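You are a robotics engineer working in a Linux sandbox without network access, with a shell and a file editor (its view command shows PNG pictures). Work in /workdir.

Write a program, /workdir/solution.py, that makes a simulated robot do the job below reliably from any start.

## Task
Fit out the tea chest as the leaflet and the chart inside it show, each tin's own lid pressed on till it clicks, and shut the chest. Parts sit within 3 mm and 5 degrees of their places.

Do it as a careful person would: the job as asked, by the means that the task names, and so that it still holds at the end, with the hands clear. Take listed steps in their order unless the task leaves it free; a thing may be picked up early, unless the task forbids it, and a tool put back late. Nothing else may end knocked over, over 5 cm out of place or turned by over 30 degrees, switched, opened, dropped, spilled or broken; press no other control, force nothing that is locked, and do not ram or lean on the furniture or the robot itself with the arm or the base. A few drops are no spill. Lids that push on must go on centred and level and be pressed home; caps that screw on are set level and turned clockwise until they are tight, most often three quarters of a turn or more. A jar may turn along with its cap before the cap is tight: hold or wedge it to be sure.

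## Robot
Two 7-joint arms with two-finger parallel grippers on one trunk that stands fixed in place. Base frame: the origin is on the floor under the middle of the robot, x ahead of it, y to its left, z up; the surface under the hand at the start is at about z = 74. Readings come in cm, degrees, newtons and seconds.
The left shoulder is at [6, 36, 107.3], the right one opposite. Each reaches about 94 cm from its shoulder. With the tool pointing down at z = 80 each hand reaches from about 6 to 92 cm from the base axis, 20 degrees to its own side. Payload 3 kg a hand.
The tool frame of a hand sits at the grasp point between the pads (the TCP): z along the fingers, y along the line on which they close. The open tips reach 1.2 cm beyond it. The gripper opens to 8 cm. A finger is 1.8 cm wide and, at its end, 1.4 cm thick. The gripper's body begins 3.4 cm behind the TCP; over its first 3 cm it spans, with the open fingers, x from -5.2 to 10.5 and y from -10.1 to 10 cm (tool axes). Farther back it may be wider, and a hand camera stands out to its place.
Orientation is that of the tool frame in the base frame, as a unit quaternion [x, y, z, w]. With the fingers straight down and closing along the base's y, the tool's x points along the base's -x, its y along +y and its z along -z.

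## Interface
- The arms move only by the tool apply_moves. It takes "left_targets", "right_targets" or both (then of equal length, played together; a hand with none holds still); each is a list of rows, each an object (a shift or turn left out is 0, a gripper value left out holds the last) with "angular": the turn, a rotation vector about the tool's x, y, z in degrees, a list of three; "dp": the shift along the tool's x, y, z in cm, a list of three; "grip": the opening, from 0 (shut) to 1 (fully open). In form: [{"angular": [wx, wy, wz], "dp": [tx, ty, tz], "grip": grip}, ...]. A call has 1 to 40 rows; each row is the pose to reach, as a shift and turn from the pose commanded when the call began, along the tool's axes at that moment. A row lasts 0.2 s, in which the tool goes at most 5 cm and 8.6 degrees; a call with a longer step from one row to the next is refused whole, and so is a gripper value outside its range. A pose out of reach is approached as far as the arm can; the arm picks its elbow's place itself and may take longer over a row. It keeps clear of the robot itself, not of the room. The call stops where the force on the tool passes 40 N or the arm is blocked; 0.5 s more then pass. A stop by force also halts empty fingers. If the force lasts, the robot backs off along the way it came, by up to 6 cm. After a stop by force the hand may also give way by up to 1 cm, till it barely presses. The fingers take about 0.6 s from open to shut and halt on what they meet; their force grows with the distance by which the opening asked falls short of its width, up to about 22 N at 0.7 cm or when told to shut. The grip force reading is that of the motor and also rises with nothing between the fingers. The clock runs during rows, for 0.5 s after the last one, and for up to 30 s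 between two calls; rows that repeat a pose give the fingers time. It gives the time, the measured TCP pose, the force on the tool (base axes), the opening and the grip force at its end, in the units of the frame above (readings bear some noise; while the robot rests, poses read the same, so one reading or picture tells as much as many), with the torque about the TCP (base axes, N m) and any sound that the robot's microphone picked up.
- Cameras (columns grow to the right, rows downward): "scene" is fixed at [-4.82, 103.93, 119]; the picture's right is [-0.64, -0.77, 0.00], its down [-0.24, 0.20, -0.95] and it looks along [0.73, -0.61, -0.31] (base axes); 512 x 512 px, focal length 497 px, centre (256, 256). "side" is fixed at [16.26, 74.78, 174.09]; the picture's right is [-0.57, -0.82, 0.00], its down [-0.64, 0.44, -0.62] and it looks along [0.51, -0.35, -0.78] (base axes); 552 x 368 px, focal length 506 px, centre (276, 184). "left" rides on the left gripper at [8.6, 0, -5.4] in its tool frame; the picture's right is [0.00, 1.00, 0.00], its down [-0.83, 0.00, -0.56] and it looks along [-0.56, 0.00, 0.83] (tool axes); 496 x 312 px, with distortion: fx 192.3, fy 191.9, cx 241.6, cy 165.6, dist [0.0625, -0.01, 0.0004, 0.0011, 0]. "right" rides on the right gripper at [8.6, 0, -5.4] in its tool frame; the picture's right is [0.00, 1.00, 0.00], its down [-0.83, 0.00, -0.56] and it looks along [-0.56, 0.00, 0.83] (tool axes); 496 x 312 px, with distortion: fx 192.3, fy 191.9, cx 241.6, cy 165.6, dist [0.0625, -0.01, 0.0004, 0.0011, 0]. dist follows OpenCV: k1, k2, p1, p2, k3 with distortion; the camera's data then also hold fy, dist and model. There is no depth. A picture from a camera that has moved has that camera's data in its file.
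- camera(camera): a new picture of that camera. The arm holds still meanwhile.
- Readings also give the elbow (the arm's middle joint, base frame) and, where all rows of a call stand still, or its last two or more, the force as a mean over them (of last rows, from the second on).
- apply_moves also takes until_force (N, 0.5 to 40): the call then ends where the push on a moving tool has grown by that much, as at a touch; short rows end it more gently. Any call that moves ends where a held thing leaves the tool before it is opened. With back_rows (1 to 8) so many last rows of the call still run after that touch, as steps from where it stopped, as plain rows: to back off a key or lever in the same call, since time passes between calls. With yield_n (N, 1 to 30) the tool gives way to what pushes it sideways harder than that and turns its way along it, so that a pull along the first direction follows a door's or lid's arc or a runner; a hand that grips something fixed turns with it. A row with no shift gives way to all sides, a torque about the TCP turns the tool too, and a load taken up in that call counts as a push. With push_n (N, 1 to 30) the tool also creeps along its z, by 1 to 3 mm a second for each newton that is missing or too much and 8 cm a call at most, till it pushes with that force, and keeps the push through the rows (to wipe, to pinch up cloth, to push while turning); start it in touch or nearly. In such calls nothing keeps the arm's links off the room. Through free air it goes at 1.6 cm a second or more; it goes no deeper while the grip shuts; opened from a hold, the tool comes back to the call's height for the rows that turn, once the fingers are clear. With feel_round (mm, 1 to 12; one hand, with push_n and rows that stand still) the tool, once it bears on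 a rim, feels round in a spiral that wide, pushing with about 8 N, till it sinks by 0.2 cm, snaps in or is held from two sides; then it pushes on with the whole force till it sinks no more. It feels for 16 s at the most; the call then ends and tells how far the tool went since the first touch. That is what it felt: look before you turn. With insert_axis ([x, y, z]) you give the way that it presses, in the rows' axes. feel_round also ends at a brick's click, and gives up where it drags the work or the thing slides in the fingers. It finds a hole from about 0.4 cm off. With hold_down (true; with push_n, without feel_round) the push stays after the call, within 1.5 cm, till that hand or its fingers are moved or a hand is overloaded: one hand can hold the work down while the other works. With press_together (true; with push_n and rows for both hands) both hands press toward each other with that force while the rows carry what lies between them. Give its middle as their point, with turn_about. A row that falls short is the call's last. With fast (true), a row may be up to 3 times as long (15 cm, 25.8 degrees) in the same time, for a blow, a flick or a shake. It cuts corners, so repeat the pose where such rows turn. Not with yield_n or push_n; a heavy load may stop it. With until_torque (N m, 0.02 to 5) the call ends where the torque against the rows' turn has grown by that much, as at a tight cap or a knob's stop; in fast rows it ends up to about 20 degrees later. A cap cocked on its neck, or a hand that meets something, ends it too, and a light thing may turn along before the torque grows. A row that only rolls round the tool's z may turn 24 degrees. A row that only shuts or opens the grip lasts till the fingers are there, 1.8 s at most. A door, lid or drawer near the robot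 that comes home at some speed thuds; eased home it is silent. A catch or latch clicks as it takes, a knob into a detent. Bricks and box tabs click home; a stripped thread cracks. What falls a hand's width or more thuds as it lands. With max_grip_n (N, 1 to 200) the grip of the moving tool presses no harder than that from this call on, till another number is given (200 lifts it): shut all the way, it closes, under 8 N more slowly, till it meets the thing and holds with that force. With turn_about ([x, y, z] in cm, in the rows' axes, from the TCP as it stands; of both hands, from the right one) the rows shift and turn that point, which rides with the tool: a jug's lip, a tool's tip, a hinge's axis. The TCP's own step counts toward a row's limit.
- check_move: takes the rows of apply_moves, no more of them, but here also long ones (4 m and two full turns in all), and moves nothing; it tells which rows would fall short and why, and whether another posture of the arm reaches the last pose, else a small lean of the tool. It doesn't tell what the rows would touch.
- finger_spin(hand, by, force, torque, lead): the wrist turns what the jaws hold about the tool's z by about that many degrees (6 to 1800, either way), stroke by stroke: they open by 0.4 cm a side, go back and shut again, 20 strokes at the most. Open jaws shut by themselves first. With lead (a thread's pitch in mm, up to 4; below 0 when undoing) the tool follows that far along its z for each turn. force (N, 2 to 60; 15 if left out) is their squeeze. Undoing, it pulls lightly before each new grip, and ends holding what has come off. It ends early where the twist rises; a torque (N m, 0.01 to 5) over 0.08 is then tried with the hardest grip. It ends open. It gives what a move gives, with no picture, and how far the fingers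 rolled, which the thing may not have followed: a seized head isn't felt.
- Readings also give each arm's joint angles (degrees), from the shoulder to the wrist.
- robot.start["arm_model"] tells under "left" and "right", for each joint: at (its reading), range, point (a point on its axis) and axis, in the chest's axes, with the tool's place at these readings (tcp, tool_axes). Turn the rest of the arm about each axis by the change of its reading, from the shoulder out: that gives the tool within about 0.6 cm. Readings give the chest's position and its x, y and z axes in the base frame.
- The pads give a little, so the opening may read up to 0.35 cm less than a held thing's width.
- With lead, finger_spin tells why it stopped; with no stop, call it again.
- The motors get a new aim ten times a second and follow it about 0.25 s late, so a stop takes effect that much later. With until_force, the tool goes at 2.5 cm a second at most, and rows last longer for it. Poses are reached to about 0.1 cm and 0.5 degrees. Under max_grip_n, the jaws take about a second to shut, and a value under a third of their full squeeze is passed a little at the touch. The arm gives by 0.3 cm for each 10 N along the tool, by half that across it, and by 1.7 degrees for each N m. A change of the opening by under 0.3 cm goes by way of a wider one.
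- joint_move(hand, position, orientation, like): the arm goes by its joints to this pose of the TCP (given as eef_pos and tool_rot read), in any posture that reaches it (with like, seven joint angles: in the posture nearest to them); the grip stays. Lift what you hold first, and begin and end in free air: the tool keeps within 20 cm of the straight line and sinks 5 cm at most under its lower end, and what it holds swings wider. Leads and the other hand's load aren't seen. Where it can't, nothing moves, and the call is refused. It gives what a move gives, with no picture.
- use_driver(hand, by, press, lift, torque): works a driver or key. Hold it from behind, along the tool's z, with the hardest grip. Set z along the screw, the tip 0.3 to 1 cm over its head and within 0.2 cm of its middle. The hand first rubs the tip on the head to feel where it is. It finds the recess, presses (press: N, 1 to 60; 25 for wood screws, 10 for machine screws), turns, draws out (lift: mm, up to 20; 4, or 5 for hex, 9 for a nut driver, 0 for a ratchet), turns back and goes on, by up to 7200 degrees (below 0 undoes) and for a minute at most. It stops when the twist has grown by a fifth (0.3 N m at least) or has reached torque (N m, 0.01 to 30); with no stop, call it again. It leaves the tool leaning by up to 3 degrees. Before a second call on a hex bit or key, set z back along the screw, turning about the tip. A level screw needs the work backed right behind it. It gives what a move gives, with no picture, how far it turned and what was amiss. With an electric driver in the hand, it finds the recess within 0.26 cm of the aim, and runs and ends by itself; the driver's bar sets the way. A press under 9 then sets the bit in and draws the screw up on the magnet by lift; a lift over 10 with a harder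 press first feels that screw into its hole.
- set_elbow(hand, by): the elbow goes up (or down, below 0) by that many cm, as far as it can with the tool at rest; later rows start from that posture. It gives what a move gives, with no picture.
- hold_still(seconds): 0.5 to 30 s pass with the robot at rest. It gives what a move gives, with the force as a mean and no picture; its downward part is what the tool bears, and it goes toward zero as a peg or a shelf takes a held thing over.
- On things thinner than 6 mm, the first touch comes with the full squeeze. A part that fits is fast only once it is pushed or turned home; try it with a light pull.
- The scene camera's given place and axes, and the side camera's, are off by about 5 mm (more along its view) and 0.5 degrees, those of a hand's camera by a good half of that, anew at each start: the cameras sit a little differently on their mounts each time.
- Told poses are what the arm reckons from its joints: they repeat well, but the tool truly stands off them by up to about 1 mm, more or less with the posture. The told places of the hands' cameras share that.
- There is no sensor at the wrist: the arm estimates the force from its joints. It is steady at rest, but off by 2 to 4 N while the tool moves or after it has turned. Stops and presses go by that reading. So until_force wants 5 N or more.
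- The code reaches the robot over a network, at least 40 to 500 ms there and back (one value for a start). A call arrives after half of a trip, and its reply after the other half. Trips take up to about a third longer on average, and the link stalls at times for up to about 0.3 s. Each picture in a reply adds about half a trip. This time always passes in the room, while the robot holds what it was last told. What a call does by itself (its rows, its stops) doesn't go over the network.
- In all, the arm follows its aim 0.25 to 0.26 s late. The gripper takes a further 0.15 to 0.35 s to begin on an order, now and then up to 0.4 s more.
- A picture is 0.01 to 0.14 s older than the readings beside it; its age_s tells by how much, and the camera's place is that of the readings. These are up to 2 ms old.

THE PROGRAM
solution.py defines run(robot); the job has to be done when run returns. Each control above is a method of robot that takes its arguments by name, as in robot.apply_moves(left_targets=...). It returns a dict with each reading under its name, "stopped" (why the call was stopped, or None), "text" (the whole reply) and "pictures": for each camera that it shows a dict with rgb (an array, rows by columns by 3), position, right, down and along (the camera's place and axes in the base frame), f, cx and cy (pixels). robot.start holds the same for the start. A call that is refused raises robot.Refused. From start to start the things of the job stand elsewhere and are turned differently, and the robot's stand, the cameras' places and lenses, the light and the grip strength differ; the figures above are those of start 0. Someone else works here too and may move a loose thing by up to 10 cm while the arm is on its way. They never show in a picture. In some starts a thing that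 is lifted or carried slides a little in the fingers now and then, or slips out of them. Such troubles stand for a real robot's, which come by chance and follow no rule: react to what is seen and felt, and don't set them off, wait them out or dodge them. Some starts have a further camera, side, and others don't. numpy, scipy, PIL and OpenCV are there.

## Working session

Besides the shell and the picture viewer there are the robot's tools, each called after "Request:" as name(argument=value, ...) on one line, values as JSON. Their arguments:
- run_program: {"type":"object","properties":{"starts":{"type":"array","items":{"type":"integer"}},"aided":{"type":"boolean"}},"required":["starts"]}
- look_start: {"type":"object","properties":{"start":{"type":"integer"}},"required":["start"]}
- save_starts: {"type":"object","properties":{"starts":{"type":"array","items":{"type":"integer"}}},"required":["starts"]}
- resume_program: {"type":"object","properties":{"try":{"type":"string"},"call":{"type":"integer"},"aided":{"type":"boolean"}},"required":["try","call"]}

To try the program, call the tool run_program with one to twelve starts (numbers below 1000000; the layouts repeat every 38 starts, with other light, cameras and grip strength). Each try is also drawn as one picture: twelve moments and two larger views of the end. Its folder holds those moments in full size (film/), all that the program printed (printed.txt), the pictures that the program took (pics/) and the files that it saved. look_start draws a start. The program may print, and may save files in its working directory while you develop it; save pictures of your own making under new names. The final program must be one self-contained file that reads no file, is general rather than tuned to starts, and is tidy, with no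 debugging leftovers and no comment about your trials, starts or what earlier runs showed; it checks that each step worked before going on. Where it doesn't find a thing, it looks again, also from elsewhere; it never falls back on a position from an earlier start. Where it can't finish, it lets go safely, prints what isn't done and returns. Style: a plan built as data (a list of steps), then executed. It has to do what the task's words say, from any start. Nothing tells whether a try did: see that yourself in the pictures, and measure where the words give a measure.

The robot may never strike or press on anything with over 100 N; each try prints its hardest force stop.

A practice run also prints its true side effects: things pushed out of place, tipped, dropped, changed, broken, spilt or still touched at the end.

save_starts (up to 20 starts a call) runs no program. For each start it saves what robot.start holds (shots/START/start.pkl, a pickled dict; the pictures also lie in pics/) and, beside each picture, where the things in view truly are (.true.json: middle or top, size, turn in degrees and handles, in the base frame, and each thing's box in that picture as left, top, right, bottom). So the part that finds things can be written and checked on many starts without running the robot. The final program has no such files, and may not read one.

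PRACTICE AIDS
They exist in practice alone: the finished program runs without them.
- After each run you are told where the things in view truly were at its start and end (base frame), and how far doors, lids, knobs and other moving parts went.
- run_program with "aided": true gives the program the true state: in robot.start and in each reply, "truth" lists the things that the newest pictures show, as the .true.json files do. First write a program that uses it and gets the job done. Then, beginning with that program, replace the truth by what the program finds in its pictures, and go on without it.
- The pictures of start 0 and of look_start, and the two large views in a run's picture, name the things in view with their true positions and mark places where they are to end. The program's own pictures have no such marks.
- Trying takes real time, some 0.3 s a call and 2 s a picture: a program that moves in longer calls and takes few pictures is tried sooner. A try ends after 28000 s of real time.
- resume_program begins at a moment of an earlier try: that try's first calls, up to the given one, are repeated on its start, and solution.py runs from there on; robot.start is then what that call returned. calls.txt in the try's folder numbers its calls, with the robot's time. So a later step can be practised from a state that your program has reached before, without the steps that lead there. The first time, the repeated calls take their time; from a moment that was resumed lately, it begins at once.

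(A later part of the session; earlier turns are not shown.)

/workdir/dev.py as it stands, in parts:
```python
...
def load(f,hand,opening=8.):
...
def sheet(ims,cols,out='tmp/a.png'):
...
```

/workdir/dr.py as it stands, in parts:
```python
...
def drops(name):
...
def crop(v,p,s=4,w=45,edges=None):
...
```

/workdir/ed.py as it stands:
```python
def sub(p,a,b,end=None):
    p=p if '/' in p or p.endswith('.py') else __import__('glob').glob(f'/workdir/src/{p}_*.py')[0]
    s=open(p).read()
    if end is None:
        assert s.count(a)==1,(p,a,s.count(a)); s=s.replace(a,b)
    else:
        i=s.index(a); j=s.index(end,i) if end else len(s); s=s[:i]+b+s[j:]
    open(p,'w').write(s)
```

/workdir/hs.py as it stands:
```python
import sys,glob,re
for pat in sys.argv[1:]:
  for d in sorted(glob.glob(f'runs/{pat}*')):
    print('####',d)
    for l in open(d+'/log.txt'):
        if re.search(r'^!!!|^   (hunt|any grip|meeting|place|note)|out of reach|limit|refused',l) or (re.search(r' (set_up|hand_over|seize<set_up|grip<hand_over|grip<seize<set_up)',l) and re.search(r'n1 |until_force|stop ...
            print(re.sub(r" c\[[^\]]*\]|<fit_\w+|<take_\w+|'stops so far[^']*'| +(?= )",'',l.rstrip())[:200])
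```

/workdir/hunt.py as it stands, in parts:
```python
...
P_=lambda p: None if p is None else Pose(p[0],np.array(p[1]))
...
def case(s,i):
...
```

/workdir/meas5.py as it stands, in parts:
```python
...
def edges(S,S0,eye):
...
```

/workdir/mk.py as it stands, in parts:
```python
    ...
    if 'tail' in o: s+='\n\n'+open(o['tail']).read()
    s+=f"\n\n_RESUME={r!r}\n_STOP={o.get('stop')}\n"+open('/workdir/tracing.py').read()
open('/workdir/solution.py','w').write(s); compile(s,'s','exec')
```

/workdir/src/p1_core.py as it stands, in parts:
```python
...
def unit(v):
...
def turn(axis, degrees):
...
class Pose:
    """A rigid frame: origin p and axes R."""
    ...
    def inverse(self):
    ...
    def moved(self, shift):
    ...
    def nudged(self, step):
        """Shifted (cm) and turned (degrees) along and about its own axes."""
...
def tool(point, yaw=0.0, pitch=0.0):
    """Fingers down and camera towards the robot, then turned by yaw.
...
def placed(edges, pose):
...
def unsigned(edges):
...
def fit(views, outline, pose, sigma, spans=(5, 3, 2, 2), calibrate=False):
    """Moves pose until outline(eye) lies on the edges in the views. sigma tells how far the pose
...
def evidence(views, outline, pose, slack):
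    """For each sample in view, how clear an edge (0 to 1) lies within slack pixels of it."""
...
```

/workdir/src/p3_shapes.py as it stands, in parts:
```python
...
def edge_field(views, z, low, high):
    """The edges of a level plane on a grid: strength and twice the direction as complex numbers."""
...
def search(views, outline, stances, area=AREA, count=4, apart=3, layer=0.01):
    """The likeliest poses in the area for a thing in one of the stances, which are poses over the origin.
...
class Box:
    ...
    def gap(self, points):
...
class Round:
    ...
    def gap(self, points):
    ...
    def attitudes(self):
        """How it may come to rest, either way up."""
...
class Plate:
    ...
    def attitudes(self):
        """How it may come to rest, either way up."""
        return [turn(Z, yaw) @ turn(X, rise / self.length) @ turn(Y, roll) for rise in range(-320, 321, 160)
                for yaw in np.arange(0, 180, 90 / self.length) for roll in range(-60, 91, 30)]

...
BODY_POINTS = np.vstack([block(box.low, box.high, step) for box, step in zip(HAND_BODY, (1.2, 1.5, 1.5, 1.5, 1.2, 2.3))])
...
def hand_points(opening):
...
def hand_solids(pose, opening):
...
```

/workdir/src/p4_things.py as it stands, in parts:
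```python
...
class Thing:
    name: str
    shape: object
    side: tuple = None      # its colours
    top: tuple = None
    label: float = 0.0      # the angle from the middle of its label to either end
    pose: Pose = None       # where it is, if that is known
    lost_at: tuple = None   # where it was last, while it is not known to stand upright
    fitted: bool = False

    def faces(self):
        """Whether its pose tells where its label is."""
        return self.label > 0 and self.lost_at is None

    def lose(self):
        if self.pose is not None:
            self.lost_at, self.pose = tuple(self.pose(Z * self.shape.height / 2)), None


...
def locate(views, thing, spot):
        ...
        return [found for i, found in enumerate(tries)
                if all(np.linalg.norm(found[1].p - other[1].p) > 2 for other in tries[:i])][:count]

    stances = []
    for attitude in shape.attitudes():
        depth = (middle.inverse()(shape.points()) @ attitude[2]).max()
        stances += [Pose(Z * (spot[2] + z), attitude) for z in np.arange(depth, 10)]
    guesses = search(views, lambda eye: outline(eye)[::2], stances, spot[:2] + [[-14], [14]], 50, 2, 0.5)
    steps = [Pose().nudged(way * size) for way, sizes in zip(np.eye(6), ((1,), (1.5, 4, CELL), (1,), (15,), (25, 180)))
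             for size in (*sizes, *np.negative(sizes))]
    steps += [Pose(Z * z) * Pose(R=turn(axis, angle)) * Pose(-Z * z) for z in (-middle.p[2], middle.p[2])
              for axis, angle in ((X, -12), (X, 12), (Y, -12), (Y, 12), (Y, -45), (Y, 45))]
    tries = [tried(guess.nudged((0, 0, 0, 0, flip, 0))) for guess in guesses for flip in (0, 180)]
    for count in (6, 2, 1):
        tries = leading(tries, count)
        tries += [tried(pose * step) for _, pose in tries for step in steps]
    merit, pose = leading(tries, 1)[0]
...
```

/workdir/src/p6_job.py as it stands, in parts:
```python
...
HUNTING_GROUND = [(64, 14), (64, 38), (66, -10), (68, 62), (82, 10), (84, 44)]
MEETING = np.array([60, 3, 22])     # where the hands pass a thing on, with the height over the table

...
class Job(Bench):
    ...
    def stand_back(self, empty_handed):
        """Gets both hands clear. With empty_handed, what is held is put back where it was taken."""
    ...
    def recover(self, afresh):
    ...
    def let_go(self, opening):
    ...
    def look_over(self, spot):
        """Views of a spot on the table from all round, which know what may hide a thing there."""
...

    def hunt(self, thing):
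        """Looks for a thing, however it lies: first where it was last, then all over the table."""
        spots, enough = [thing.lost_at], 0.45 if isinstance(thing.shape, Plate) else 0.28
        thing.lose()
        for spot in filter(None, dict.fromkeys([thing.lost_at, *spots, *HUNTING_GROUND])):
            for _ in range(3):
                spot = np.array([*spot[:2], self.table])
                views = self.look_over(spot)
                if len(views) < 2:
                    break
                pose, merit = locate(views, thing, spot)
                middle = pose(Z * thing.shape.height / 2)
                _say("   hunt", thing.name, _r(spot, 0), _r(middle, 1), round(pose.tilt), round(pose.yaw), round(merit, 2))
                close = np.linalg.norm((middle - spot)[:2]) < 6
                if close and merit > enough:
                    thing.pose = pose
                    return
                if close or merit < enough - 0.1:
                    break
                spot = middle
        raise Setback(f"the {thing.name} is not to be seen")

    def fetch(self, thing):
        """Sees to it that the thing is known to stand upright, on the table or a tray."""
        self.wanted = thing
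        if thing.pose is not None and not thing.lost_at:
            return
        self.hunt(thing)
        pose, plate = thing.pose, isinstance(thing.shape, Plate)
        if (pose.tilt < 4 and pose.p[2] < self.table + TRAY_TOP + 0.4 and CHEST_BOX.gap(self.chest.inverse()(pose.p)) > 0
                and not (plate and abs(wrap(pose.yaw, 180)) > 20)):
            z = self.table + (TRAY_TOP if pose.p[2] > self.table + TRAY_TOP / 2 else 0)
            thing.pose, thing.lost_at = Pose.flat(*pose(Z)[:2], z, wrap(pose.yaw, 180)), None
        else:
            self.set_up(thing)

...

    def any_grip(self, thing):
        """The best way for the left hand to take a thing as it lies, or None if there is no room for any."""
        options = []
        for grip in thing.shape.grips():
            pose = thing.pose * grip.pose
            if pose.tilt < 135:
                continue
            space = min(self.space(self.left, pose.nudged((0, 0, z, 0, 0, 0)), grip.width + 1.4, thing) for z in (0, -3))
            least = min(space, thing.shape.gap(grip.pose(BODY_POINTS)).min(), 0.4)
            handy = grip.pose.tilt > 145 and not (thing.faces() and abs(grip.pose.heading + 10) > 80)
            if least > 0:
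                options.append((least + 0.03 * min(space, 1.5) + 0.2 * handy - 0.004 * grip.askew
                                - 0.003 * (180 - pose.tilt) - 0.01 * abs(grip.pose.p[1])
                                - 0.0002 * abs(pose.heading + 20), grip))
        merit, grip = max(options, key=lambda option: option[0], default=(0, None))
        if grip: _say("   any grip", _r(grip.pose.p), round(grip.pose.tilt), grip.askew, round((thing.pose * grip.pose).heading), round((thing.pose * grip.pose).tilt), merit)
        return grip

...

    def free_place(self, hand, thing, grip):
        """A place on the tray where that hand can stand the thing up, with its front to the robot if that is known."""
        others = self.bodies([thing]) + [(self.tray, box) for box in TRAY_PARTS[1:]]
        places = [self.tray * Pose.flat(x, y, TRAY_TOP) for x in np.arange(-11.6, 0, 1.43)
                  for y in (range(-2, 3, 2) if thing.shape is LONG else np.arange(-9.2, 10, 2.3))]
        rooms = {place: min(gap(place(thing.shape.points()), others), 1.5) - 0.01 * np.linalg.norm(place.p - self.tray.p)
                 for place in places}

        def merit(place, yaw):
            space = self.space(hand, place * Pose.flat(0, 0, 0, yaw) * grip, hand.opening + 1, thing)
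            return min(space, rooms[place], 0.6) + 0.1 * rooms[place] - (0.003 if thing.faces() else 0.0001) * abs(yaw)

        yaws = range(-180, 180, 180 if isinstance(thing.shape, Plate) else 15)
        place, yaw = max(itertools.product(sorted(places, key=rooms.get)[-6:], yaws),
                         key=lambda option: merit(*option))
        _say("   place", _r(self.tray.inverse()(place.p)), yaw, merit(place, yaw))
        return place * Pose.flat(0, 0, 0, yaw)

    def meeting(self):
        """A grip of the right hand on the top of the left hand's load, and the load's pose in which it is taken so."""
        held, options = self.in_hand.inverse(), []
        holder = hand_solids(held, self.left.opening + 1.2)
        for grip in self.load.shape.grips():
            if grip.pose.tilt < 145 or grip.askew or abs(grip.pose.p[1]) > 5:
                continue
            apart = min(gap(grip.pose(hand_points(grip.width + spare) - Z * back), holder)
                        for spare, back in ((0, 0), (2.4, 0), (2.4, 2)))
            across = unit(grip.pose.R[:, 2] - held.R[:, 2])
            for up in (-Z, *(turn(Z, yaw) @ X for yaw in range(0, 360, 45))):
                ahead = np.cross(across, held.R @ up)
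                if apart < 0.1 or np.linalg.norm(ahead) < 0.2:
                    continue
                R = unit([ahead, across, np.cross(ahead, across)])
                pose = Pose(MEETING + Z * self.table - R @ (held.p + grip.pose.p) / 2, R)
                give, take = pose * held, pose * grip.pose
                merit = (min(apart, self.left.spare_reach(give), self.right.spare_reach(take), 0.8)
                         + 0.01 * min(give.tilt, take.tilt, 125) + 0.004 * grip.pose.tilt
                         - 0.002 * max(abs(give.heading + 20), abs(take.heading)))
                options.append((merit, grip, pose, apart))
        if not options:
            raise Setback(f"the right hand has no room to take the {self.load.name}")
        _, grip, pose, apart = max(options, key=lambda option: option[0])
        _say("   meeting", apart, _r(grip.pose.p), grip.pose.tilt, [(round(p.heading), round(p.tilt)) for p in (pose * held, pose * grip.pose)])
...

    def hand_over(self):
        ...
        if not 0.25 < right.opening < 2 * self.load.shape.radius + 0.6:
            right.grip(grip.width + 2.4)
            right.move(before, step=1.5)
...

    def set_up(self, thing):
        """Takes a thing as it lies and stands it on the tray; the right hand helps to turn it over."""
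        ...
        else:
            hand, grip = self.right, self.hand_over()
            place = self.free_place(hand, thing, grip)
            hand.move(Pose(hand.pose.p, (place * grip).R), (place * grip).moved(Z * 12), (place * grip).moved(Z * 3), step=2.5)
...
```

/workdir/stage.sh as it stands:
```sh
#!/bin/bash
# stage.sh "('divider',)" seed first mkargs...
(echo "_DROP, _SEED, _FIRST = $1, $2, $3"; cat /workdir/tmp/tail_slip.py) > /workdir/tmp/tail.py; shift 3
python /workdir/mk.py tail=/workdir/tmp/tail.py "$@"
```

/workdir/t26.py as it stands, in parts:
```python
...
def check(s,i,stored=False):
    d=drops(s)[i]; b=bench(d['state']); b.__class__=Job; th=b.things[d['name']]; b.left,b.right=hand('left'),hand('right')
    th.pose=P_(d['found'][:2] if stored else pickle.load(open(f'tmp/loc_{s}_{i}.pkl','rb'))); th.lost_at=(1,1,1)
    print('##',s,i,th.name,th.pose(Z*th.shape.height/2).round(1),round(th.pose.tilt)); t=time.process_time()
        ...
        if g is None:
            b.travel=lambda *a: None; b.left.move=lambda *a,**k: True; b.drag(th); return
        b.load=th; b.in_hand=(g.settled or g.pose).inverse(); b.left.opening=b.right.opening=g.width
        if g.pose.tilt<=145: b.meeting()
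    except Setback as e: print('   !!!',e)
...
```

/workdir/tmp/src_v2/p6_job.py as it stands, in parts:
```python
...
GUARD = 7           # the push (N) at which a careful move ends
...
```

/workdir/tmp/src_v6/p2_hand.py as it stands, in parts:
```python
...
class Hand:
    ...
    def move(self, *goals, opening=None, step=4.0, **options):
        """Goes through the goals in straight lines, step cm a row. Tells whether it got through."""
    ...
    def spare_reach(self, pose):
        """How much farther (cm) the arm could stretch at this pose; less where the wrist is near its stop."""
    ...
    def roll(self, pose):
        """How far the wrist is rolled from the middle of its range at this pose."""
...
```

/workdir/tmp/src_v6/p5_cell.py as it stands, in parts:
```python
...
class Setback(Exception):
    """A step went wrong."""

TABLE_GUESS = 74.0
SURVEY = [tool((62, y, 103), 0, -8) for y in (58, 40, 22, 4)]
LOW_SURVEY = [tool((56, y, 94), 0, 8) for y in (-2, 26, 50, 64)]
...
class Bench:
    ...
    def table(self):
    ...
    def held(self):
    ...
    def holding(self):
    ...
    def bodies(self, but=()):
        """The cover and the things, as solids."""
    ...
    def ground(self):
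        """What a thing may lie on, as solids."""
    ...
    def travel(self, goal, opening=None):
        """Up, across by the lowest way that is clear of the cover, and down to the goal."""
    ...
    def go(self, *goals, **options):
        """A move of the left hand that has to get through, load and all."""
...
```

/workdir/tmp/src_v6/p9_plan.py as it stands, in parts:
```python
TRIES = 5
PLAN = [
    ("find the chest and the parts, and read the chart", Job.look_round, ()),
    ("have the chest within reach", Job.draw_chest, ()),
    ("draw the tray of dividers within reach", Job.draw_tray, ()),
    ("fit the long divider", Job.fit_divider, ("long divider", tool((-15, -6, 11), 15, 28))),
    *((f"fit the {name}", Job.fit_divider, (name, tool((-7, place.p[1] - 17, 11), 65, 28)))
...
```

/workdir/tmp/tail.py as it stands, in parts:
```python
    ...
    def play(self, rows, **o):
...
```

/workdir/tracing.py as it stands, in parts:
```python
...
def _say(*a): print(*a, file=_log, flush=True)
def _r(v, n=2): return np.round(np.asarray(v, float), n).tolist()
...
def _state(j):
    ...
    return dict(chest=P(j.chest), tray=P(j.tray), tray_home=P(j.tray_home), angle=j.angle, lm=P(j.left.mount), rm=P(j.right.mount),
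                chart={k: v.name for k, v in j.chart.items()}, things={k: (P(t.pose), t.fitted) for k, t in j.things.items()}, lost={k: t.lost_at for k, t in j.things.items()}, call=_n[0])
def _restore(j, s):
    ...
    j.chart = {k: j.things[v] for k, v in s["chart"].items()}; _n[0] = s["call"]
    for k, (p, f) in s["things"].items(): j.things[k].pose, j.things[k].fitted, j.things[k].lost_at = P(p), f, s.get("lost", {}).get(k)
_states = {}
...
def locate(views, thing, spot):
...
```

```bash
cd /workdir; python hs.py 027 | cut -c1-190; grep -n "drag" runs/027_start6/log.txt | cut -c1-220 | head -20
```

```text
#### runs/027_start6
 note staged drop long divider 3
!!! setback the long divider has left the hand
 hunt long divider [73.0, -1.0, 74.0] [78.9, -7.6, 74.3] 86 -179 0.8
 hunt long divider [79.0, -8.0, 74.0] [78.9, -7.6, 74.3] 88 179 0.84
 note drag [0.0, 1.0, 0.0] -45.00000000000001 160.0
 note tight [4.97] 0.42
!!! setback the long divider lay where the hand had no room to take it
 hunt long divider [79.0, -7.0, 74.0] [79.1, -6.9, 74.2] 87 -179 0.83
 note drag [0.0, 1.0, 0.0] -45.00000000000001 160.0
!!! setback the long divider lay where the hand had no room to take it
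 hunt long divider [79.0, -6.0, 74.0] [79.1, -6.3, 74.3] 87 178 0.86
 note drag [0.0, 4.0, 0.0] -29.999999999999996 160.0
!!! setback the long divider lay where the hand had no room to take it
 hunt long divider [79.0, -2.0, 74.0] [79.1, -6.3, 74.3] 87 179 0.83
 note drag [0.0, 4.0, 0.0] -45.00000000000001 160.0
!!! setback the long divider lay where the hand had no room to take it
#### runs/027_start9
 note staged drop long divider 7
!!! setback the long divider has left the hand
 hunt long divider [74.0, 10.0, 74.0] [78.0, 3.4, 75.1] 127 -180 0.54
 hunt long divider [78.0, 3.0, 74.0] [77.8, 3.4, 75.3] 126 -179 0.61
 any grip [0.0, 9.3, 0.5] 30 30.0 -87 156 0.1193508684781619
 85 l set_up<fetch n14 {'until_force': 5} p[76.2, 12.5, 76.4] h-87 F[0.9, 1.2, 0.9] w2.59
 86 l grip<seize<set_up n1 p[76.4, 12.5, 77.2] h-87 F[3.6, 1.9, 11.6] w0.88
 meeting 5.757752231284843 [0.0, -4.2, 3.5] 180.0 [(0, 90), (0, 90)]
 90 r hand_over<set_up<fetch n22 p[66.8, -12.4, 96.0] h26 F[-3.5, 0.4, 2.0] w3.6 : [27.22, -33.09, 131.92] stopped in row 16 (right hand): the arm was blocked (forearm on something outside);
 91 r grip<hand_over<set_up n1 p[66.8, -12.4, 96.0] h26 F[-3.4, 0.2, 2.4] w3.6 : [27.22, -33.09, 131.92] ['the right forearm leant on something, up to 7 N', ]
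 92 r hand_over<set_up<fetch n19 p[66.7, -11.6, 96.3] h25 F[-1.6, 1.1, -0.3] w3.6 : [27.13, -32.09, 132.0] stopped in row 3 (right hand): the arm was blocked; the commanded pose is now the m
!!! setback the right hand missed the long divider
 hunt long divider [78.0, 3.0, 74.0] [77.8, 3.4, 75.3] 129 0 0.61
 any grip [0.0, -7.5, 0.5] 45 45.0 -90 174 0.13720487186494565
126 l set_up<fetch n14 {'until_force': 5} p[76.6, 10.9, 76.2] h-90 F[-0.9, 0.5, -0.7] w2.62 ['hardest press of base, trunk or arm so far: 39 N', ]
127 l grip<seize<set_up n1 p[76.6, 10.9, 76.4] h-90 F[-1.3, 0.1, 2.7] w0.0 ['hardest press of base, trunk or arm so far: 39 N', ]
128 l grip<seize<set_up n1 p[76.6, 10.9, 76.2] h-90 F[-0.9, 0.1, -0.7] w2.59 ['hardest press of base, trunk or arm so far: 39 N', ]
!!! setback the fingers missed the long divider
 hunt long divider [78.0, 3.0, 74.0] [79.4, 3.0, 74.8] 102 -180 0.77
 any grip [-0.42, 7.5, 1.89] 75 15.0 87 177 -0.13583279381705274
155 l set_up<fetch n14 {'until_force': 5} p[79.7, 10.4, 75.4] h87 F[-0.7, 0.9, 2.1] w5.39 stopped in row 14 (left hand): F ['hardest press of base, trunk or arm so far: 39 N', ]
156 l set_up<fetch n1 p[79.7, 10.4, 75.5] h87 F[-1.2, 1.3, 1.8] w5.39 ['hardest press of base, trunk or arm so far: 39 N', ]
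157 l grip<seize<set_up n1 p[79.7, 10.4, 75.5] h87 F[-1.1, 1.1, 1.7] w3.88 ['hardest press of base, trunk or arm so far: 39 N', ]
 meeting 1.567505150703878 [0.0, -4.2, 3.5] 180.0 [(0, 128), (0, 128)]
162 r hand_over<set_up<fetch n12 {'until_force': 7} p[54.1, 2.1, 96.2] h-0 F[-0.4, 0.0, -2.7] w3.6 : [20.91, -29.9, 135.72] ['hardest press of base, trunk or arm so far: 39 N', ]
163 r grip<hand_over<set_up n1 p[54.1, 2.1, 96.2] h-0 F[-0.4, 0.1, -1.2] w0.53 : [20.91, -29.9, 135.72] ['hardest press of base, trunk or arm so far: 39 N', ]
 place [-7.31, 2.0, 0.9] 0 0.7323866463702654
168 r set_up<fetch n17 {'until_force': 5} p[54.0, -8.8, 78.7] h89 F[-2.9, 3.5, 2.1] w0.53 : [26.79, -26.6, 130.7] stopped in row 13 (right hand): F ['hardest press of base, trunk or arm so f
 note staged drop second short divider 11
!!! setback the second short divider has left the hand
 hunt second short divider [71.0, 19.0, 74.0] [73.1, 13.3, 77.7] 94 -74 0.69
 any grip [1.19, -3.2, 2.0] 90 0.0 -68 167 0.34475602533518945
230 l set_up<fetch n14 {'until_force': 5} p[74.4, 10.2, 76.9] h-68 F[0.7, 2.6, -0.8] w5.35 ['hardest press of base, trunk or arm so far: 39 N', ]
231 l grip<seize<set_up n1 p[74.4, 10.2, 76.9] h-68 F[1.0, 2.4, -1.0] w3.92 ['hardest press of base, trunk or arm so far: 39 N', ]
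!!! setback the right hand has no room to take the second short divider
 hunt second short divider [73.0, 13.0, 74.0] [80.5, 36.5, 81.5] 177 -169 0.4
 hunt second short divider [81.0, 37.0, 74.0] [72.4, 31.5, 80.8] 163 -169 0.33
 hunt second short divider [64.0, 14.0, 74.0] [78.8, 26.5, 76.2] 45 10 0.35
 hunt second short divider [79.0, 26.0, 74.0] [73.7, 25.2, 80.3] 173 -169 0.41
 hunt second short divider [64.0, 38.0, 74.0] [58.7, 52.6, 77.0] 173 179 0.43
 hunt second short divider [59.0, 53.0, 74.0] [67.5, 44.4, 74.8] 95 -140 0.41
 hunt second short divider [67.0, 44.0, 74.0] [61.3, 52.9, 74.5] 88 16 0.35
 hunt second short divider [66.0, -10.0, 74.0] [77.3, 0.6, 75.2] 36 -3 0.37
 hunt second short divider [77.0, 1.0, 74.0] [73.2, 13.4, 77.8] 85 104 0.71
 hunt second short divider [73.0, 13.0, 74.0] [73.2, 13.3, 77.6] 88 109 0.74
 any grip [-1.19, -3.2, 2.0] 90 0.0 -67 168 0.3488443523973687
337 l set_up<fetch n14 {'until_force': 5} p[74.5, 10.3, 77.0] h-67 F[1.0, -1.0, -1.0] w5.39 ['hardest press of base, trunk or arm so far: 39 N', ]
338 l grip<seize<set_up n1 p[74.5, 10.2, 77.0] h-67 F[0.9, -1.4, 0.0] w3.88 ['hardest press of base, trunk or arm so far: 39 N', ]
!!! setback the right hand has no room to take the second short divider
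 hunt second short divider [73.0, 13.0, 74.0] [73.3, 13.3, 77.9] 94 123 0.74
 any grip [-1.19, -3.2, 2.0] 90 0.0 -64 167 0.36000490787081474
372 l set_up<fetch n14 {'until_force': 5} p[74.8, 10.3, 77.2] h-64 F[1.9, -2.5, 0.7] w5.39 ['hardest press of base, trunk or arm so far: 39 N', ]
373 l grip<seize<set_up n1 p[74.7, 10.2, 77.3] h-64 F[1.8, -2.2, 0.9] w0.0 ['hardest press of base, trunk or arm so far: 39 N', ]
374 l grip<seize<set_up n1 p[74.7, 10.2, 77.3] h-64 F[2.0, -2.4, 0.8] w5.42 ['hardest press of base, trunk or arm so far: 39 N', ]
!!! setback the fingers missed the second short divider
 hunt second short divider [73.0, 13.0, 74.0] [79.5, 25.7, 83.7] 16 19 0.34
 hunt second short divider [64.0, 14.0, 74.0] [77.7, 24.9, 75.6] 79 36 0.41
 hunt second short divider [78.0, 25.0, 74.0] [78.9, 34.5, 81.3] 151 -169 0.44
 hunt second short divider [79.0, 35.0, 74.0] [79.8, 31.7, 80.7] 154 -169 0.52
 any grip [0.0, -3.2, 0.5] 15 15.0 -79 139 -0.049439512598688805
425 l set_up<fetch n14 {'until_force': 5} p[79.8, 28.4, 82.0] h-79 F[0.9, 0.6, 0.0] w2.62 ['hardest press of base, trunk or arm so far: 39 N', ]
426 l grip<seize<set_up n1 p[79.8, 28.4, 82.0] h-79 F[0.9, 0.7, 0.2] w0.0 ['hardest press of base, trunk or arm so far: 39 N', ]
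427 l grip<seize<set_up n1 p[79.8, 28.4, 82.0] h-79 F[1.1, 0.9, 0.2] w2.59 ['hardest press of base, trunk or arm so far: 39 N', ]
!!! setback the fingers missed the second short divider
127:   note drag [0.0, 1.0, 0.0] -45.00000000000001 160.0
129: 84 l travel<drag<set_up n6  p[78.8, -7.5, 77.8] c[1.67, -37.26, 3.78] h-45 F[0.0, 1.4, -2.8] w0.0   
130: 85 l drag<set_up<fetch n17 {'until_force': 5} p[78.9, -7.6, 76.0] c[1.71, -37.31, 2.02] h-45 F[-1.4, -0.1, -0.6] w0.0  stopped in row 9 (left hand): F 
131: 86 l drag<set_up<fetch n4 {'push_n': 6} p[79.1, -6.8, 76.0] c[2.04, -36.59, 1.99] h-45 F[-2.0, -3.7, 6.6] w0.0   
167:   note drag [0.0, 1.0, 0.0] -45.00000000000001 160.0
168:113 l travel<drag<set_up n6  p[79.1, -6.8, 78.0] c[2.04, -36.67, 3.96] h-45 F[0.1, -0.7, -0.4] w0.0   
169:114 l drag<set_up<fetch n18 {'until_force': 5} p[79.1, -6.7, 76.0] c[2.06, -36.55, 1.99] h-45 F[-1.1, 0.9, 1.2] w0.0  stopped in row 8 (left hand): F 
170:115 l drag<set_up<fetch n4 {'push_n': 6} p[79.3, -5.9, 76.0] c[2.35, -35.81, 1.99] h-45 F[-1.6, -2.4, 4.1] w0.0   
206:   note drag [0.0, 4.0, 0.0] -29.999999999999996 160.0
207:142 l travel<drag<set_up n5  p[79.2, -6.4, 77.9] c[2.18, -36.22, 3.93] h-30 F[-0.1, -0.1, -2.4] w0.0   
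208:143 l drag<set_up<fetch n17 {'until_force': 5} p[79.2, -6.3, 76.8] c[2.19, -36.17, 2.8] h-30 F[-1.2, 0.9, 1.8] w0.0  stopped in row 6 (left hand): F 
209:144 l drag<set_up<fetch n14 {'push_n': 6} p[79.4, -2.6, 76.2] c[3.17, -32.65, 2.22] h-29 F[5.0, -7.4, 8.3] w0.0   
244:   note drag [0.0, 4.0, 0.0] -45.00000000000001 160.0
245:170 l travel<drag<set_up n6  p[79.1, -6.3, 77.9] c[2.16, -36.12, 3.91] h-45 F[-2.0, 0.7, 1.8] w0.0   
246:171 l drag<set_up<fetch n17 {'until_force': 5} p[79.2, -6.2, 76.0] c[2.22, -36.06, 2.0] h-45 F[1.3, 0.1, 0.9] w0.0  stopped in row 9 (left hand): F 
247:172 l drag<set_up<fetch n14 {'push_n': 6} p[79.5, -2.4, 76.0] c[3.31, -32.39, 1.99] h-45 F[2.1, -2.6, 8.6] w0.0   
```

```bash
cd /workdir; cat > t28.py <<'E'
from hunt import *
s=sys.argv[1]; ims=[]
for i,c in eval(sys.argv[2]):
    d,b,th,V,spot=case(s,i); print(i,d['spot'],d['numbers'],np.round(d['found'][0],1),round(d['found'][2],2))
    for v in V[:4]: ims.append(crop(v,c,2,75))
sheet(ims,4)
E
python t28.py 027_start9 "[(5,(73.2,13.3,77.7)),(16,(74.8,12.8,74.3))]"; sed -n '/ 88 /,/ 93 /p' runs/027_start9/log.txt | cut -c1-330 | head -8; python - <<'E'
import cv2,glob
a=cv2.imread('tmp/a.png'); b=cv2.imread(sorted(glob.glob('runs/027_start9/film/*'))[-3]); print(sorted(glob.glob('runs/027_start9/film/*')),b.shape)
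c=cv2.imread('start0/pics/000_scene.png')
import numpy as np
b=cv2.resize(b,(600,int(600*b.shape[0]/b.shape[1]))); c=cv2.resize(c,(600,600))[:b.shape[0]]
if c.shape[0]<b.shape[0]: b=b[:c.shape[0]]
cv2.imwrite('tmp/a.png',np.vstack([a,np.hstack([b,c])]))
E
```

```text
5 [73.13770557 13.29871961 74.        ] [257, 259, 261, 263] [80.6 36.5 83.5] 0.4
16 [73.3398309  13.28141871 74.        ] [393, 395, 397, 399] [79.  25.8 81.8] 0.34
 88 l travel<hand_over<set_up n14  p[53.3, 4.6, 96.0] c[-24.72, -21.24, 21.98] h-40 F[-0.1, 0.3, -1.0] w0.53   
 89 l hand_over<set_up<fetch n20  p[53.3, 4.5, 96.0] c[-24.74, -21.27, 21.99] h0 F[1.3, 0.7, 0.3] w0.53   
 90 r hand_over<set_up<fetch n22  p[66.8, -12.4, 96.0] c[-14.58, -40.45, 21.99] h26 F[-3.5, 0.4, 2.0] w3.6 : [27.22, -33.09, 131.92] stopped in row 16 (right hand): the arm was blocked (forearm on something outside); the commanded pose is now the measured one ['the right forearm leant on something, up to 17 N', 'stops so far: 1'
 91 r grip<hand_over<set_up n1  p[66.8, -12.4, 96.0] c[-14.59, -40.45, 21.98] h26 F[-3.4, 0.2, 2.4] w3.6 : [27.22, -33.09, 131.92]  ['the right forearm leant on something, up to 7 N', 'stops so far: 1']
 92 r hand_over<set_up<fetch n19  p[66.7, -11.6, 96.3] c[-14.57, -39.63, 22.3] h25 F[-1.6, 1.1, -0.3] w3.6 : [27.13, -32.09, 132.0] stopped in row 3 (right hand): the arm was blocked; the commanded pose is now the measured one ['the right forearm leant on something, up to 40 N', 'hardest press of base, trunk or arm so far: 39 N'
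!!! setback the right hand missed the long divider
    cpu 68.0
 93 l get_clear<stand_back<recover n5  p[53.2, 4.5, 100.0] c[-24.77, -21.27, 25.98] h0 F[0.3, 2.3, 0.5] w0.53   ['hardest press of base, trunk or arm so far: 39 N', 'stops so far: 2']
['runs/027_start9/film/00_0s.png', 'runs/027_start9/film/01_25s.png', 'runs/027_start9/film/02_68s.png', 'runs/027_start9/film/03_91s.png', 'runs/027_start9/film/04_160s.png', 'runs/027_start9/film/05_234s.png', 'runs/027_start9/film/06_354s.png', 'runs/027_start9/film/07_467s.png', 'runs/027_start9/film/08_693s.png', 'runs/027_start9/film/09_885s.png', 'runs/027_start9/film/10_1246s.png', 'runs/027_start9/film/11_1324s.png'] (400, 640, 3)
```

View /workdir/tmp/a.png

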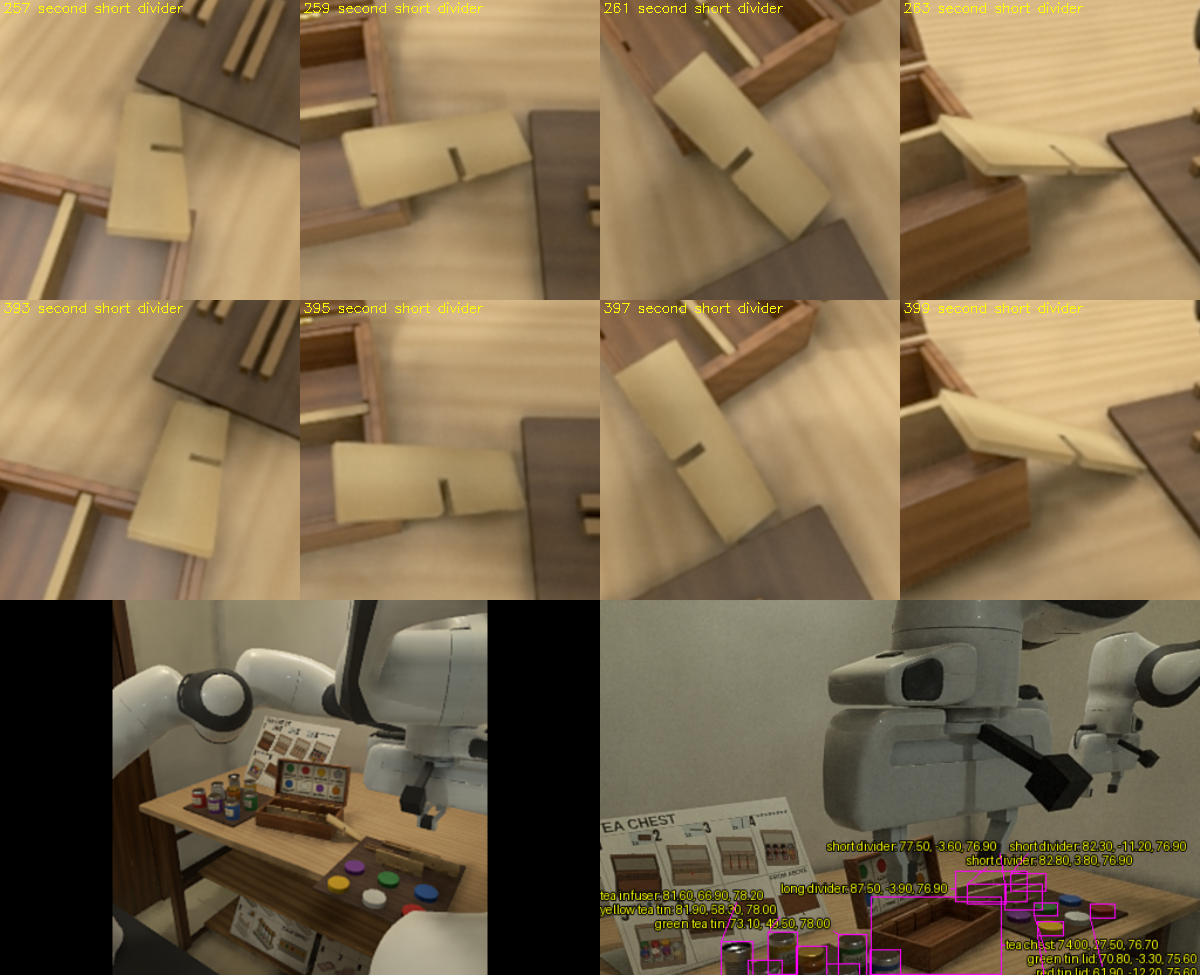

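```bash
cd /workdir; python - <<'E'
from ed import sub
sub('p3','for rise in range(-320, 321, 160)','for rise in range(-640, 641, 160)')
sub('p4','''    lost_at: tuple = None   # where it was last, while it is not known to stand upright''','''    lost_at: Pose = None    # where it was last, while it is not known to stand upright''')
sub('p4','''            self.lost_at, self.pose = tuple(self.pose(Z * self.shape.height / 2)), None''','''            self.lost_at, self.pose = self.pose, None''')
sub('p4','''    steps = [Pose().nudged(way * size)''','''    guesses += [thing.lost_at * middle] if thing.lost_at else []
    steps = [Pose().nudged(way * size)''')
sub('p6','''MEETING = np.array([60, 3, 22]) ''','''MEETING = np.array([55, 13, 24])''')
sub('p6','''    def hunt(self, thing):''','''    def hunt(self, thing):
        """Looks for a thing, however it lies: first where it was last, then all over the table."""
        before, middle, finds = thing.lost_at, Z * thing.shape.height / 2, []
        likely = 0.45 if isinstance(thing.shape, Plate) else 0.28
        thing.lose()
        for spot in [pose(middle) for pose in dict.fromkeys([thing.lost_at, before]) if pose] + HUNTING_GROUND:
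            for _ in range(3):
                spot = np.array([*spot[:2], self.table])
                views = self.look_over(spot)
                if len(views) < 2:
                    break
                pose, merit = locate(views, thing, spot)
                _say("   hunt", thing.name, _r(spot, 0), _r(pose(middle), 1), round(pose.tilt), round(pose.yaw), round(merit, 2))
                if merit < likely:
                    break
                if np.linalg.norm((pose(middle) - spot)[:2]) < 6:
                    finds.append((merit, pose))
                    break
                spot = pose(middle)
            if finds and finds[-1][0] > likely + 0.12:
                break
        if not finds:
            raise Setback(f"the {thing.name} is not to be seen")
        thing.pose = max(finds, key=lambda find: find[0])[1]

''','    def fetch')
sub('p6','''    def any_grip(self, thing):''','''    def grips_at(self, thing, pose, grips):
        """Those of the grips for which the left hand has room on a thing at this pose, each with its merit."""
        for grip in grips:
            goal = pose * grip.pose
            if goal.tilt < 135:
                continue
            space = min(self.space(self.left, goal.nudged((0, 0, z, 0, 0, 0)), grip.width + 1.4, thing) for z in (0, -3))
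            least = min(space, thing.shape.gap(grip.pose(BODY_POINTS)).min(), 0.4)
            handy = grip.pose.tilt > 145 and not (thing.faces() and abs(grip.pose.heading + 10) > 80)
            if least > 0:
                yield (least + 0.03 * min(space, 1.5) + 0.2 * handy - 0.004 * grip.askew - 0.003 * (180 - goal.tilt)
                       - 0.01 * abs(grip.pose.p[1]) - 0.0002 * abs(goal.heading + 20)), grip

    def any_grip(self, thing):
        """The best way for the left hand to take a thing as it lies, or None if there is no room for any."""
        for merit, grip in sorted(self.grips_at(thing, thing.pose, thing.shape.grips()), key=lambda option: -option[0]):
            if grip.pose.tilt > 145 or self.meeting(thing.shape, grip.settled or grip.pose, grip.width):
                _say("   any grip", _r(grip.pose.p), round(grip.pose.tilt), grip.askew, round((thing.pose * grip.pose).heading), round((thing.pose * grip.pose).tilt), merit)
                return grip
        return None

    def drag(self, thing):
        """The shut fingertips draw a thing to where the hand has room to take it."""
        hand, points = self.left, thing.pose(thing.shape.points())
        walls, grips = self.bodies([thing]) + self.ground(), thing.shape.grips()[::3]
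        top = Pose((*points.mean(0)[:2], points[:, 2].max() + 1.2))
        start = max((top * tool(Z * 0, yaw, pitch) for yaw in range(-90, 91, 15) for pitch in (0, 10, 20)),
                    key=lambda pose: min(self.space(hand, pose, 0, thing), 1.0) + 0.01 * pose.tilt)

        def merit(way):
            room = min(min(gap(points + way * share + Z * 0.4, walls), hand.spare_reach(start.moved(way * share)))
                       for share in (0.3, 0.6, 1))
            if room < -0.1 or (top.p + way)[0] < min(top.p[0], TABLE_FRONT + 5):
                return -2 + min(room, 0)
            return max((merit for merit, _ in self.grips_at(thing, thing.pose.moved(way), grips)), default=-1)

        way = max((turn(Z, yaw) @ X * length for length in (2.5, 5) for yaw in range(0, 360, 45)), key=merit)
        _say("   note drag", _r(way), start.heading, start.tilt, merit(way))
        self.travel(start.moved(Z * 1), 0)
        hand.play([{}] * 12, push_n=6)
        hand.move(hand.pose.moved(way), step=0.3, push_n=6)
        thing.pose = thing.pose.moved(way)

''','    def free_place')
sub('p6','''    def meeting(self):''','''    def meeting(self, shape, held, opening):
        """A grip of the right hand on the top of what the left hand holds so, and the thing's pose for it; or None."""
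        holder, options = hand_solids(held, opening + 1.2), []
        for grip in shape.grips():
            if grip.pose.tilt < 145 or grip.askew or abs(grip.pose.p[1]) > 5:
                continue
            apart = min(gap(grip.pose(hand_points(grip.width + spare) - Z * back), holder)
                        for spare, back in ((0, 0), (2.4, 0), (2.4, 2)))
            across = unit(grip.pose.R[:, 2] - held.R[:, 2] + 1e-9)
            for up in (-Z, *(turn(Z, yaw) @ X for yaw in range(0, 360, 45))):
                ahead = np.cross(across, held.R @ up)
                if apart < 0.2 or np.linalg.norm(ahead) < 0.2:
                    continue
                R = unit([ahead, across, np.cross(ahead, across)])
                pose = Pose(MEETING + Z * self.table - R @ (held.p + grip.pose.p) / 2, R)
                give, take = pose * held, pose * grip.pose
                room = min(apart, self.left.spare_reach(give), self.right.spare_reach(take), 0.8)
                if room > 0:
                    options.append((room + 0.01 * min(give.tilt, take.tilt, 125) + 0.004 * grip.pose.tilt
                                    - 0.002 * max(abs(give.heading + 20), abs(take.heading)), (grip, pose)))
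        return max(options, key=lambda option: option[0], default=(0, None))[1]

    def hand_over(self, grip, pose):
        """The right hand takes the left hand's load by that grip and at that pose."""
        left, right = self.left, self.right
        give, take = pose * self.in_hand.inverse(), pose * grip.pose
        _say("   meeting", _r(grip.pose.p), grip.pose.tilt, [(round(p.heading), round(p.tilt)) for p in (give, take)])
        midway, before = tool(give.p, give.heading - left.roll(give) / 2), take.nudged((0, 0, -7, 0, 0, 0))
        self.travel(midway)
        self.go(give, step=2.5)
        if not right.move(tool(before.p - Y * 12, take.heading - right.roll(take) / 2), before, opening=grip.width + 2.4):
            raise Setback(f"the right hand was {right.stopped}")
        right.move(take, step=0.6, until_force=GUARD)
        if np.linalg.norm(right.pose.p - take.p) < 0.5 and self.holding():
            right.grip(0)
        if not 0.25 < right.opening < grip.width + 0.6:
            right.grip(grip.width + 2.4)
            right.move(before, step=1.5)
            raise Setback(f"the right hand missed the {self.load.name}")
        self.let_go(left.opening + 1.2)
        left.move(left.pose.nudged((0, 0, -6, 0, 0, 0)), step=1.0)
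        left.move(midway.moved((-4, 22, 6)))

''','    def set_up')
sub('p6','''            hand, grip = self.right, self.hand_over()
''','''            second, pose = self.meeting(thing.shape, grip.settled or grip.pose, grip.width)
            self.hand_over(second, pose)
            hand, grip = self.right, second.pose
''')
sub('p5','''TABLE_GUESS = 74.0
''','''TABLE_GUESS, TABLE_FRONT = 74.0, 53.0
''')
sub('tracing.py','lost={k: t.lost_at for','lost={k: P(t.lost_at) for')
sub('tracing.py','P(p), f, s.get("lost", {}).get(k)','P(p), f, (lambda l: P(l) if l is not None and len(l) == 2 else None)(s.get("lost", {}).get(k))')
sub('t26.py',"th.lost_at=(1,1,1)","th.lost_at=th.pose")
sub('t26.py',"b.left.move=lambda *a,**k: True;","b.left.move=b.left.play=lambda *a,**k: True; b.left.pose=Pose();")
sub('t26.py',"if g.pose.tilt<=145: b.meeting()","pass")
sub('t26.py',"b.drag(th); return","b.drag(th); print('t',round(time.process_time()-t)); return")
E
sed -i 's/right.grip(grip.width + 2.4)/right.grip(grip.width + 2.4)/' src/p6_job.py
(OMP_NUM_THREADS=1 python t26.py "[('027_start6',1,1),('027_start9',4,1),('027_start9',14,1),('025_start9',0),('025_start9',1),('025_start13',5)]" | paste -s | sed 's/##/\n/g; s/\t/ /g; s/  */ /g' | cut -c1-210); OMP_NUM_THREADS=1 python hunt.py "[('027_start9',i) for i in (0,5,16,19)]+[('025_start9',9),('025_start13',3)]"
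```

```text
 027_start6 1 long divider [78.9 -7.6 74.3] 88 note drag [0.0, 5.0, 0.0] -45.00000000000001 160.0 -0.1593146053302818 t 5 
 027_start9 4 second short divider [73.1 13.3 77.7] 94 any grip [1.19, 3.2, 2.0] 90 0.0 -68 167 0.3326427889864858 t 1.3 
 027_start9 14 second short divider [73.2 13.3 77.6] 88 any grip [-1.19, 4.2, 2.0] 90 0.0 -67 168 0.32884907768948635 t 1.4 
 025_start9 0 first short divider [64.3 -7.4 76.4] 90 note drag [-3.54, -3.54, 0.0] -89.99999999999999 180.0 0.3476124473632216 t 5 
 025_start9 1 second short divider [74.6 8.5 74.9] 98 note drag [3.54, -3.54, 0.0] -89.99999999999999 180.0 0.3346747528202075 t 7 
 025_start13 5 honey jar [73.7 35.6 77.4] 88 note drag [-3.54, -3.54, 0.0] -45.00000000000001 180.0 0.4117854947485991 t 1
027_start9 0 long divider t48 m0.63 c0.06 [77.9  3.4 75.2] tilt 128
027_start9 5 second short divider t28 m0.29 c0.09 [82.1 23.1 79.7] tilt 114
027_start9 16 second short divider t28 m0.34 c0.13 [79.5 28.  90.4] tilt 124
027_start9 19 second short divider t28 m0.40 c0.14 [92.2 32.9 81.8] tilt 99
025_start9 9 white lid t17 m0.80 c0.06 [55.5 34.2 74.7] tilt 178 true []
025_start13 3 green tin t21 m0.39 c0.22 [72.2 48.1 78.1] tilt 179 true [([72.1, 48.2, 78.0], 180)]
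```

```bash
cd /workdir; cat > t29.py <<'E'
from hunt import *
import dev
d4=drops('027_start9')[14]; T=P_(d4['found'][:2])
d,b,th,V,spot=case('027_start9',5)
shape=th.shape; middle=Pose(Z*2)
print('true',(T*middle).p.round(1),T.R.round(2), 'spot',spot)
def outline(eye): return placed(unsigned(shape.outline(middle(eye))), middle.inverse())
f=fit(V,outline,T*middle,(0.7,0.7,0.7,10,10,10),(7,5,3,2)); e=evidence(V,outline,f.pose,1.2); print(f.pose.p,e.sum()/(len(e)+30))
T=f.pose
def score(P):
    E=placed(outline(P.inverse()(P.p+Z*200))[::2],P); E=E[np.abs(E[:,5])<0.5]; s=0; vals=[]
    for r in E:
        lv=round(r[2]/0.5)
        if lv not in F: F[lv]=edge_field(V,lv*0.5,spot[:2]-22,spot[:2]+22)
        i,j=np.round((r[:2]-spot[:2]+22)*3).astype(int)
        vals.append((F[lv][i,j]*-(r[3]-1j*r[4])**2).real)
    return len(E),round(float(np.mean(vals)),3)
F={}
print('score true',score(T))
stances=[]
for attitude in shape.attitudes():
    depth=(middle.inverse()(shape.points())@attitude[2]).max()
    stances+=[Pose(Z*(spot[2]+z),attitude) for z in np.arange(depth,10)]
G=search(V,lambda eye: outline(eye)[::2],stances,spot[:2]+[[-14],[14]],50,2,0.5)
for g in G[:50:5]: print(g.p.round(1),round(g.tilt),round(np.degrees(np.arcsin(g.R[2,1]))),score(g))
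print([ (k,g.p.round(1),round(g.tilt),round(np.degrees(np.arcsin(g.R[2,1])))) for k,g in enumerate(G) if np.linalg.norm(g.p-T.p)<3])
E
OMP_NUM_THREADS=1 python t29.py
```

```text
true [73.2 13.3 77.6] [[-0.18 -0.35  0.92]
 [ 0.5   0.77  0.39]
 [-0.85  0.53  0.04]] spot [73.13770557 13.29871961 74.        ]
[73.18328757 13.31832562 77.66879296] 0.66160756
score true (13, 0.265)
[70.5  7.3 82.4] 38 38 (3, 0.459)
[78.1 21.3 81.1] 51 -51 (3, 0.422)
[69.5 15.6 82.1] 57 -51 (3, 0.414)
[64.8  7.3 82.4] 38 38 (3, 0.407)
[66.8 17.3 83.4] 38 38 (3, 0.391)
[75.5  8.6 82.4] 47 38 (3, 0.387)
[73.1 18.3 83.1] 51 51 (3, 0.378)
[84.8 19.6 81.1] 51 51 (3, 0.364)
[73.8 21.  82.1] 57 51 (3, 0.351)
[75.8  6.  83.1] 51 51 (3, 0.347)
[]
```

```bash
cd /workdir; python - <<'E'
from ed import sub
sub('p3','edges[np.abs(edges[:, 5]) < 0.5]','edges[np.abs(edges[:, 5]) < 0.8]')
sub('p3','''(-(edges[:, 3] - 1j * edges[:, 4]) ** 2 / len(edges))''','''(-(edges[:, 3] - 1j * edges[:, 4]) ** 2 / np.linalg.norm(edges[:, 3:5], axis=1).sum())''')
E
OMP_NUM_THREADS=1 python hunt.py "[('027_start9',i) for i in (0,5,16,17,19)]+[('026_start37',i) for i in (1,4,6)]+[('025_start6',0),('025_start6',2),('025_start9',3),('025_start9',5),('025_start9',10),('025_start13',0)]" | cut -c1-150
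```

```text
027_start9 0 long divider t50 m0.63 c0.06 [77.9  3.4 75.2] tilt 128
027_start9 5 second short divider t31 m0.71 c0.07 [73.2 13.2 78. ] tilt 94
027_start9 16 second short divider t31 m0.76 c0.08 [71.7 13.4 77.8] tilt 92
027_start9 17 second short divider t31 m0.67 c0.05 [71.7 13.4 77.8] tilt 91
027_start9 19 second short divider t31 m0.52 c0.11 [79.9 31.3 80.7] tilt 27
026_start37 1 second short divider t31 m0.69 c0.09 [68.6  4.9 76.2] tilt 114
026_start37 4 third short divider t32 m0.63 c0.05 [75.5 28.5 81.2] tilt 4
026_start37 6 third short divider t32 m0.65 c0.02 [75.4 28.6 81.2] tilt 4
025_start6 0 first short divider t31 m0.68 c0.09 [69.6 22.7 79.4] tilt 27 true [([69.6, 22.6, 79.4], 26)]
025_start6 2 long divider t51 m0.79 c0.05 [69.9  0.6 76.3] tilt 53 true [([70.0, 0.7, 76.3], 54)]
025_start9 3 green tin t21 m0.55 c0.10 [70.9 45.5 77.9] tilt 11 true [([70.6, 45.7, 77.9], 14)]
025_start9 5 honey jar t20 m0.59 c0.11 [70.4 31.6 77.4] tilt 88 true [([70.4, 31.4, 77.4], 90)]
025_start9 10 yellow lid t20 m0.70 c0.14 [65.4 16.8 75.5] tilt 19 true [([65.3, 16.8, 75.5], 20)]
025_start13 0 first short divider t32 m0.76 c0.07 [64.7 -9.7 76.2] tilt 118 true [([64.6, -9.7, 76.1], 119)]
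```

```bash
cd /workdir; cat >> tmp/tail_slip.py <<'E'
def run(robot):
    job = Job(robot)
    for done, (task, step, arguments) in enumerate(PLAN):
        for attempt in range(TRIES):
            try:
                if attempt:
                    job.recover(afresh=attempt > 1)
                step(job, *arguments)
                break
            except Setback as trouble:
                if "has left the hand" not in str(trouble): print(f"{task}: {trouble}.")
        else:
            print("FAILED", task)
            if done < 8: return
            try: job.stand_back(True)
            except Setback as trouble: print(trouble); return
E
./stage.sh "('tin','jar','infuser')" 1 1
```

```text
(no output)
```

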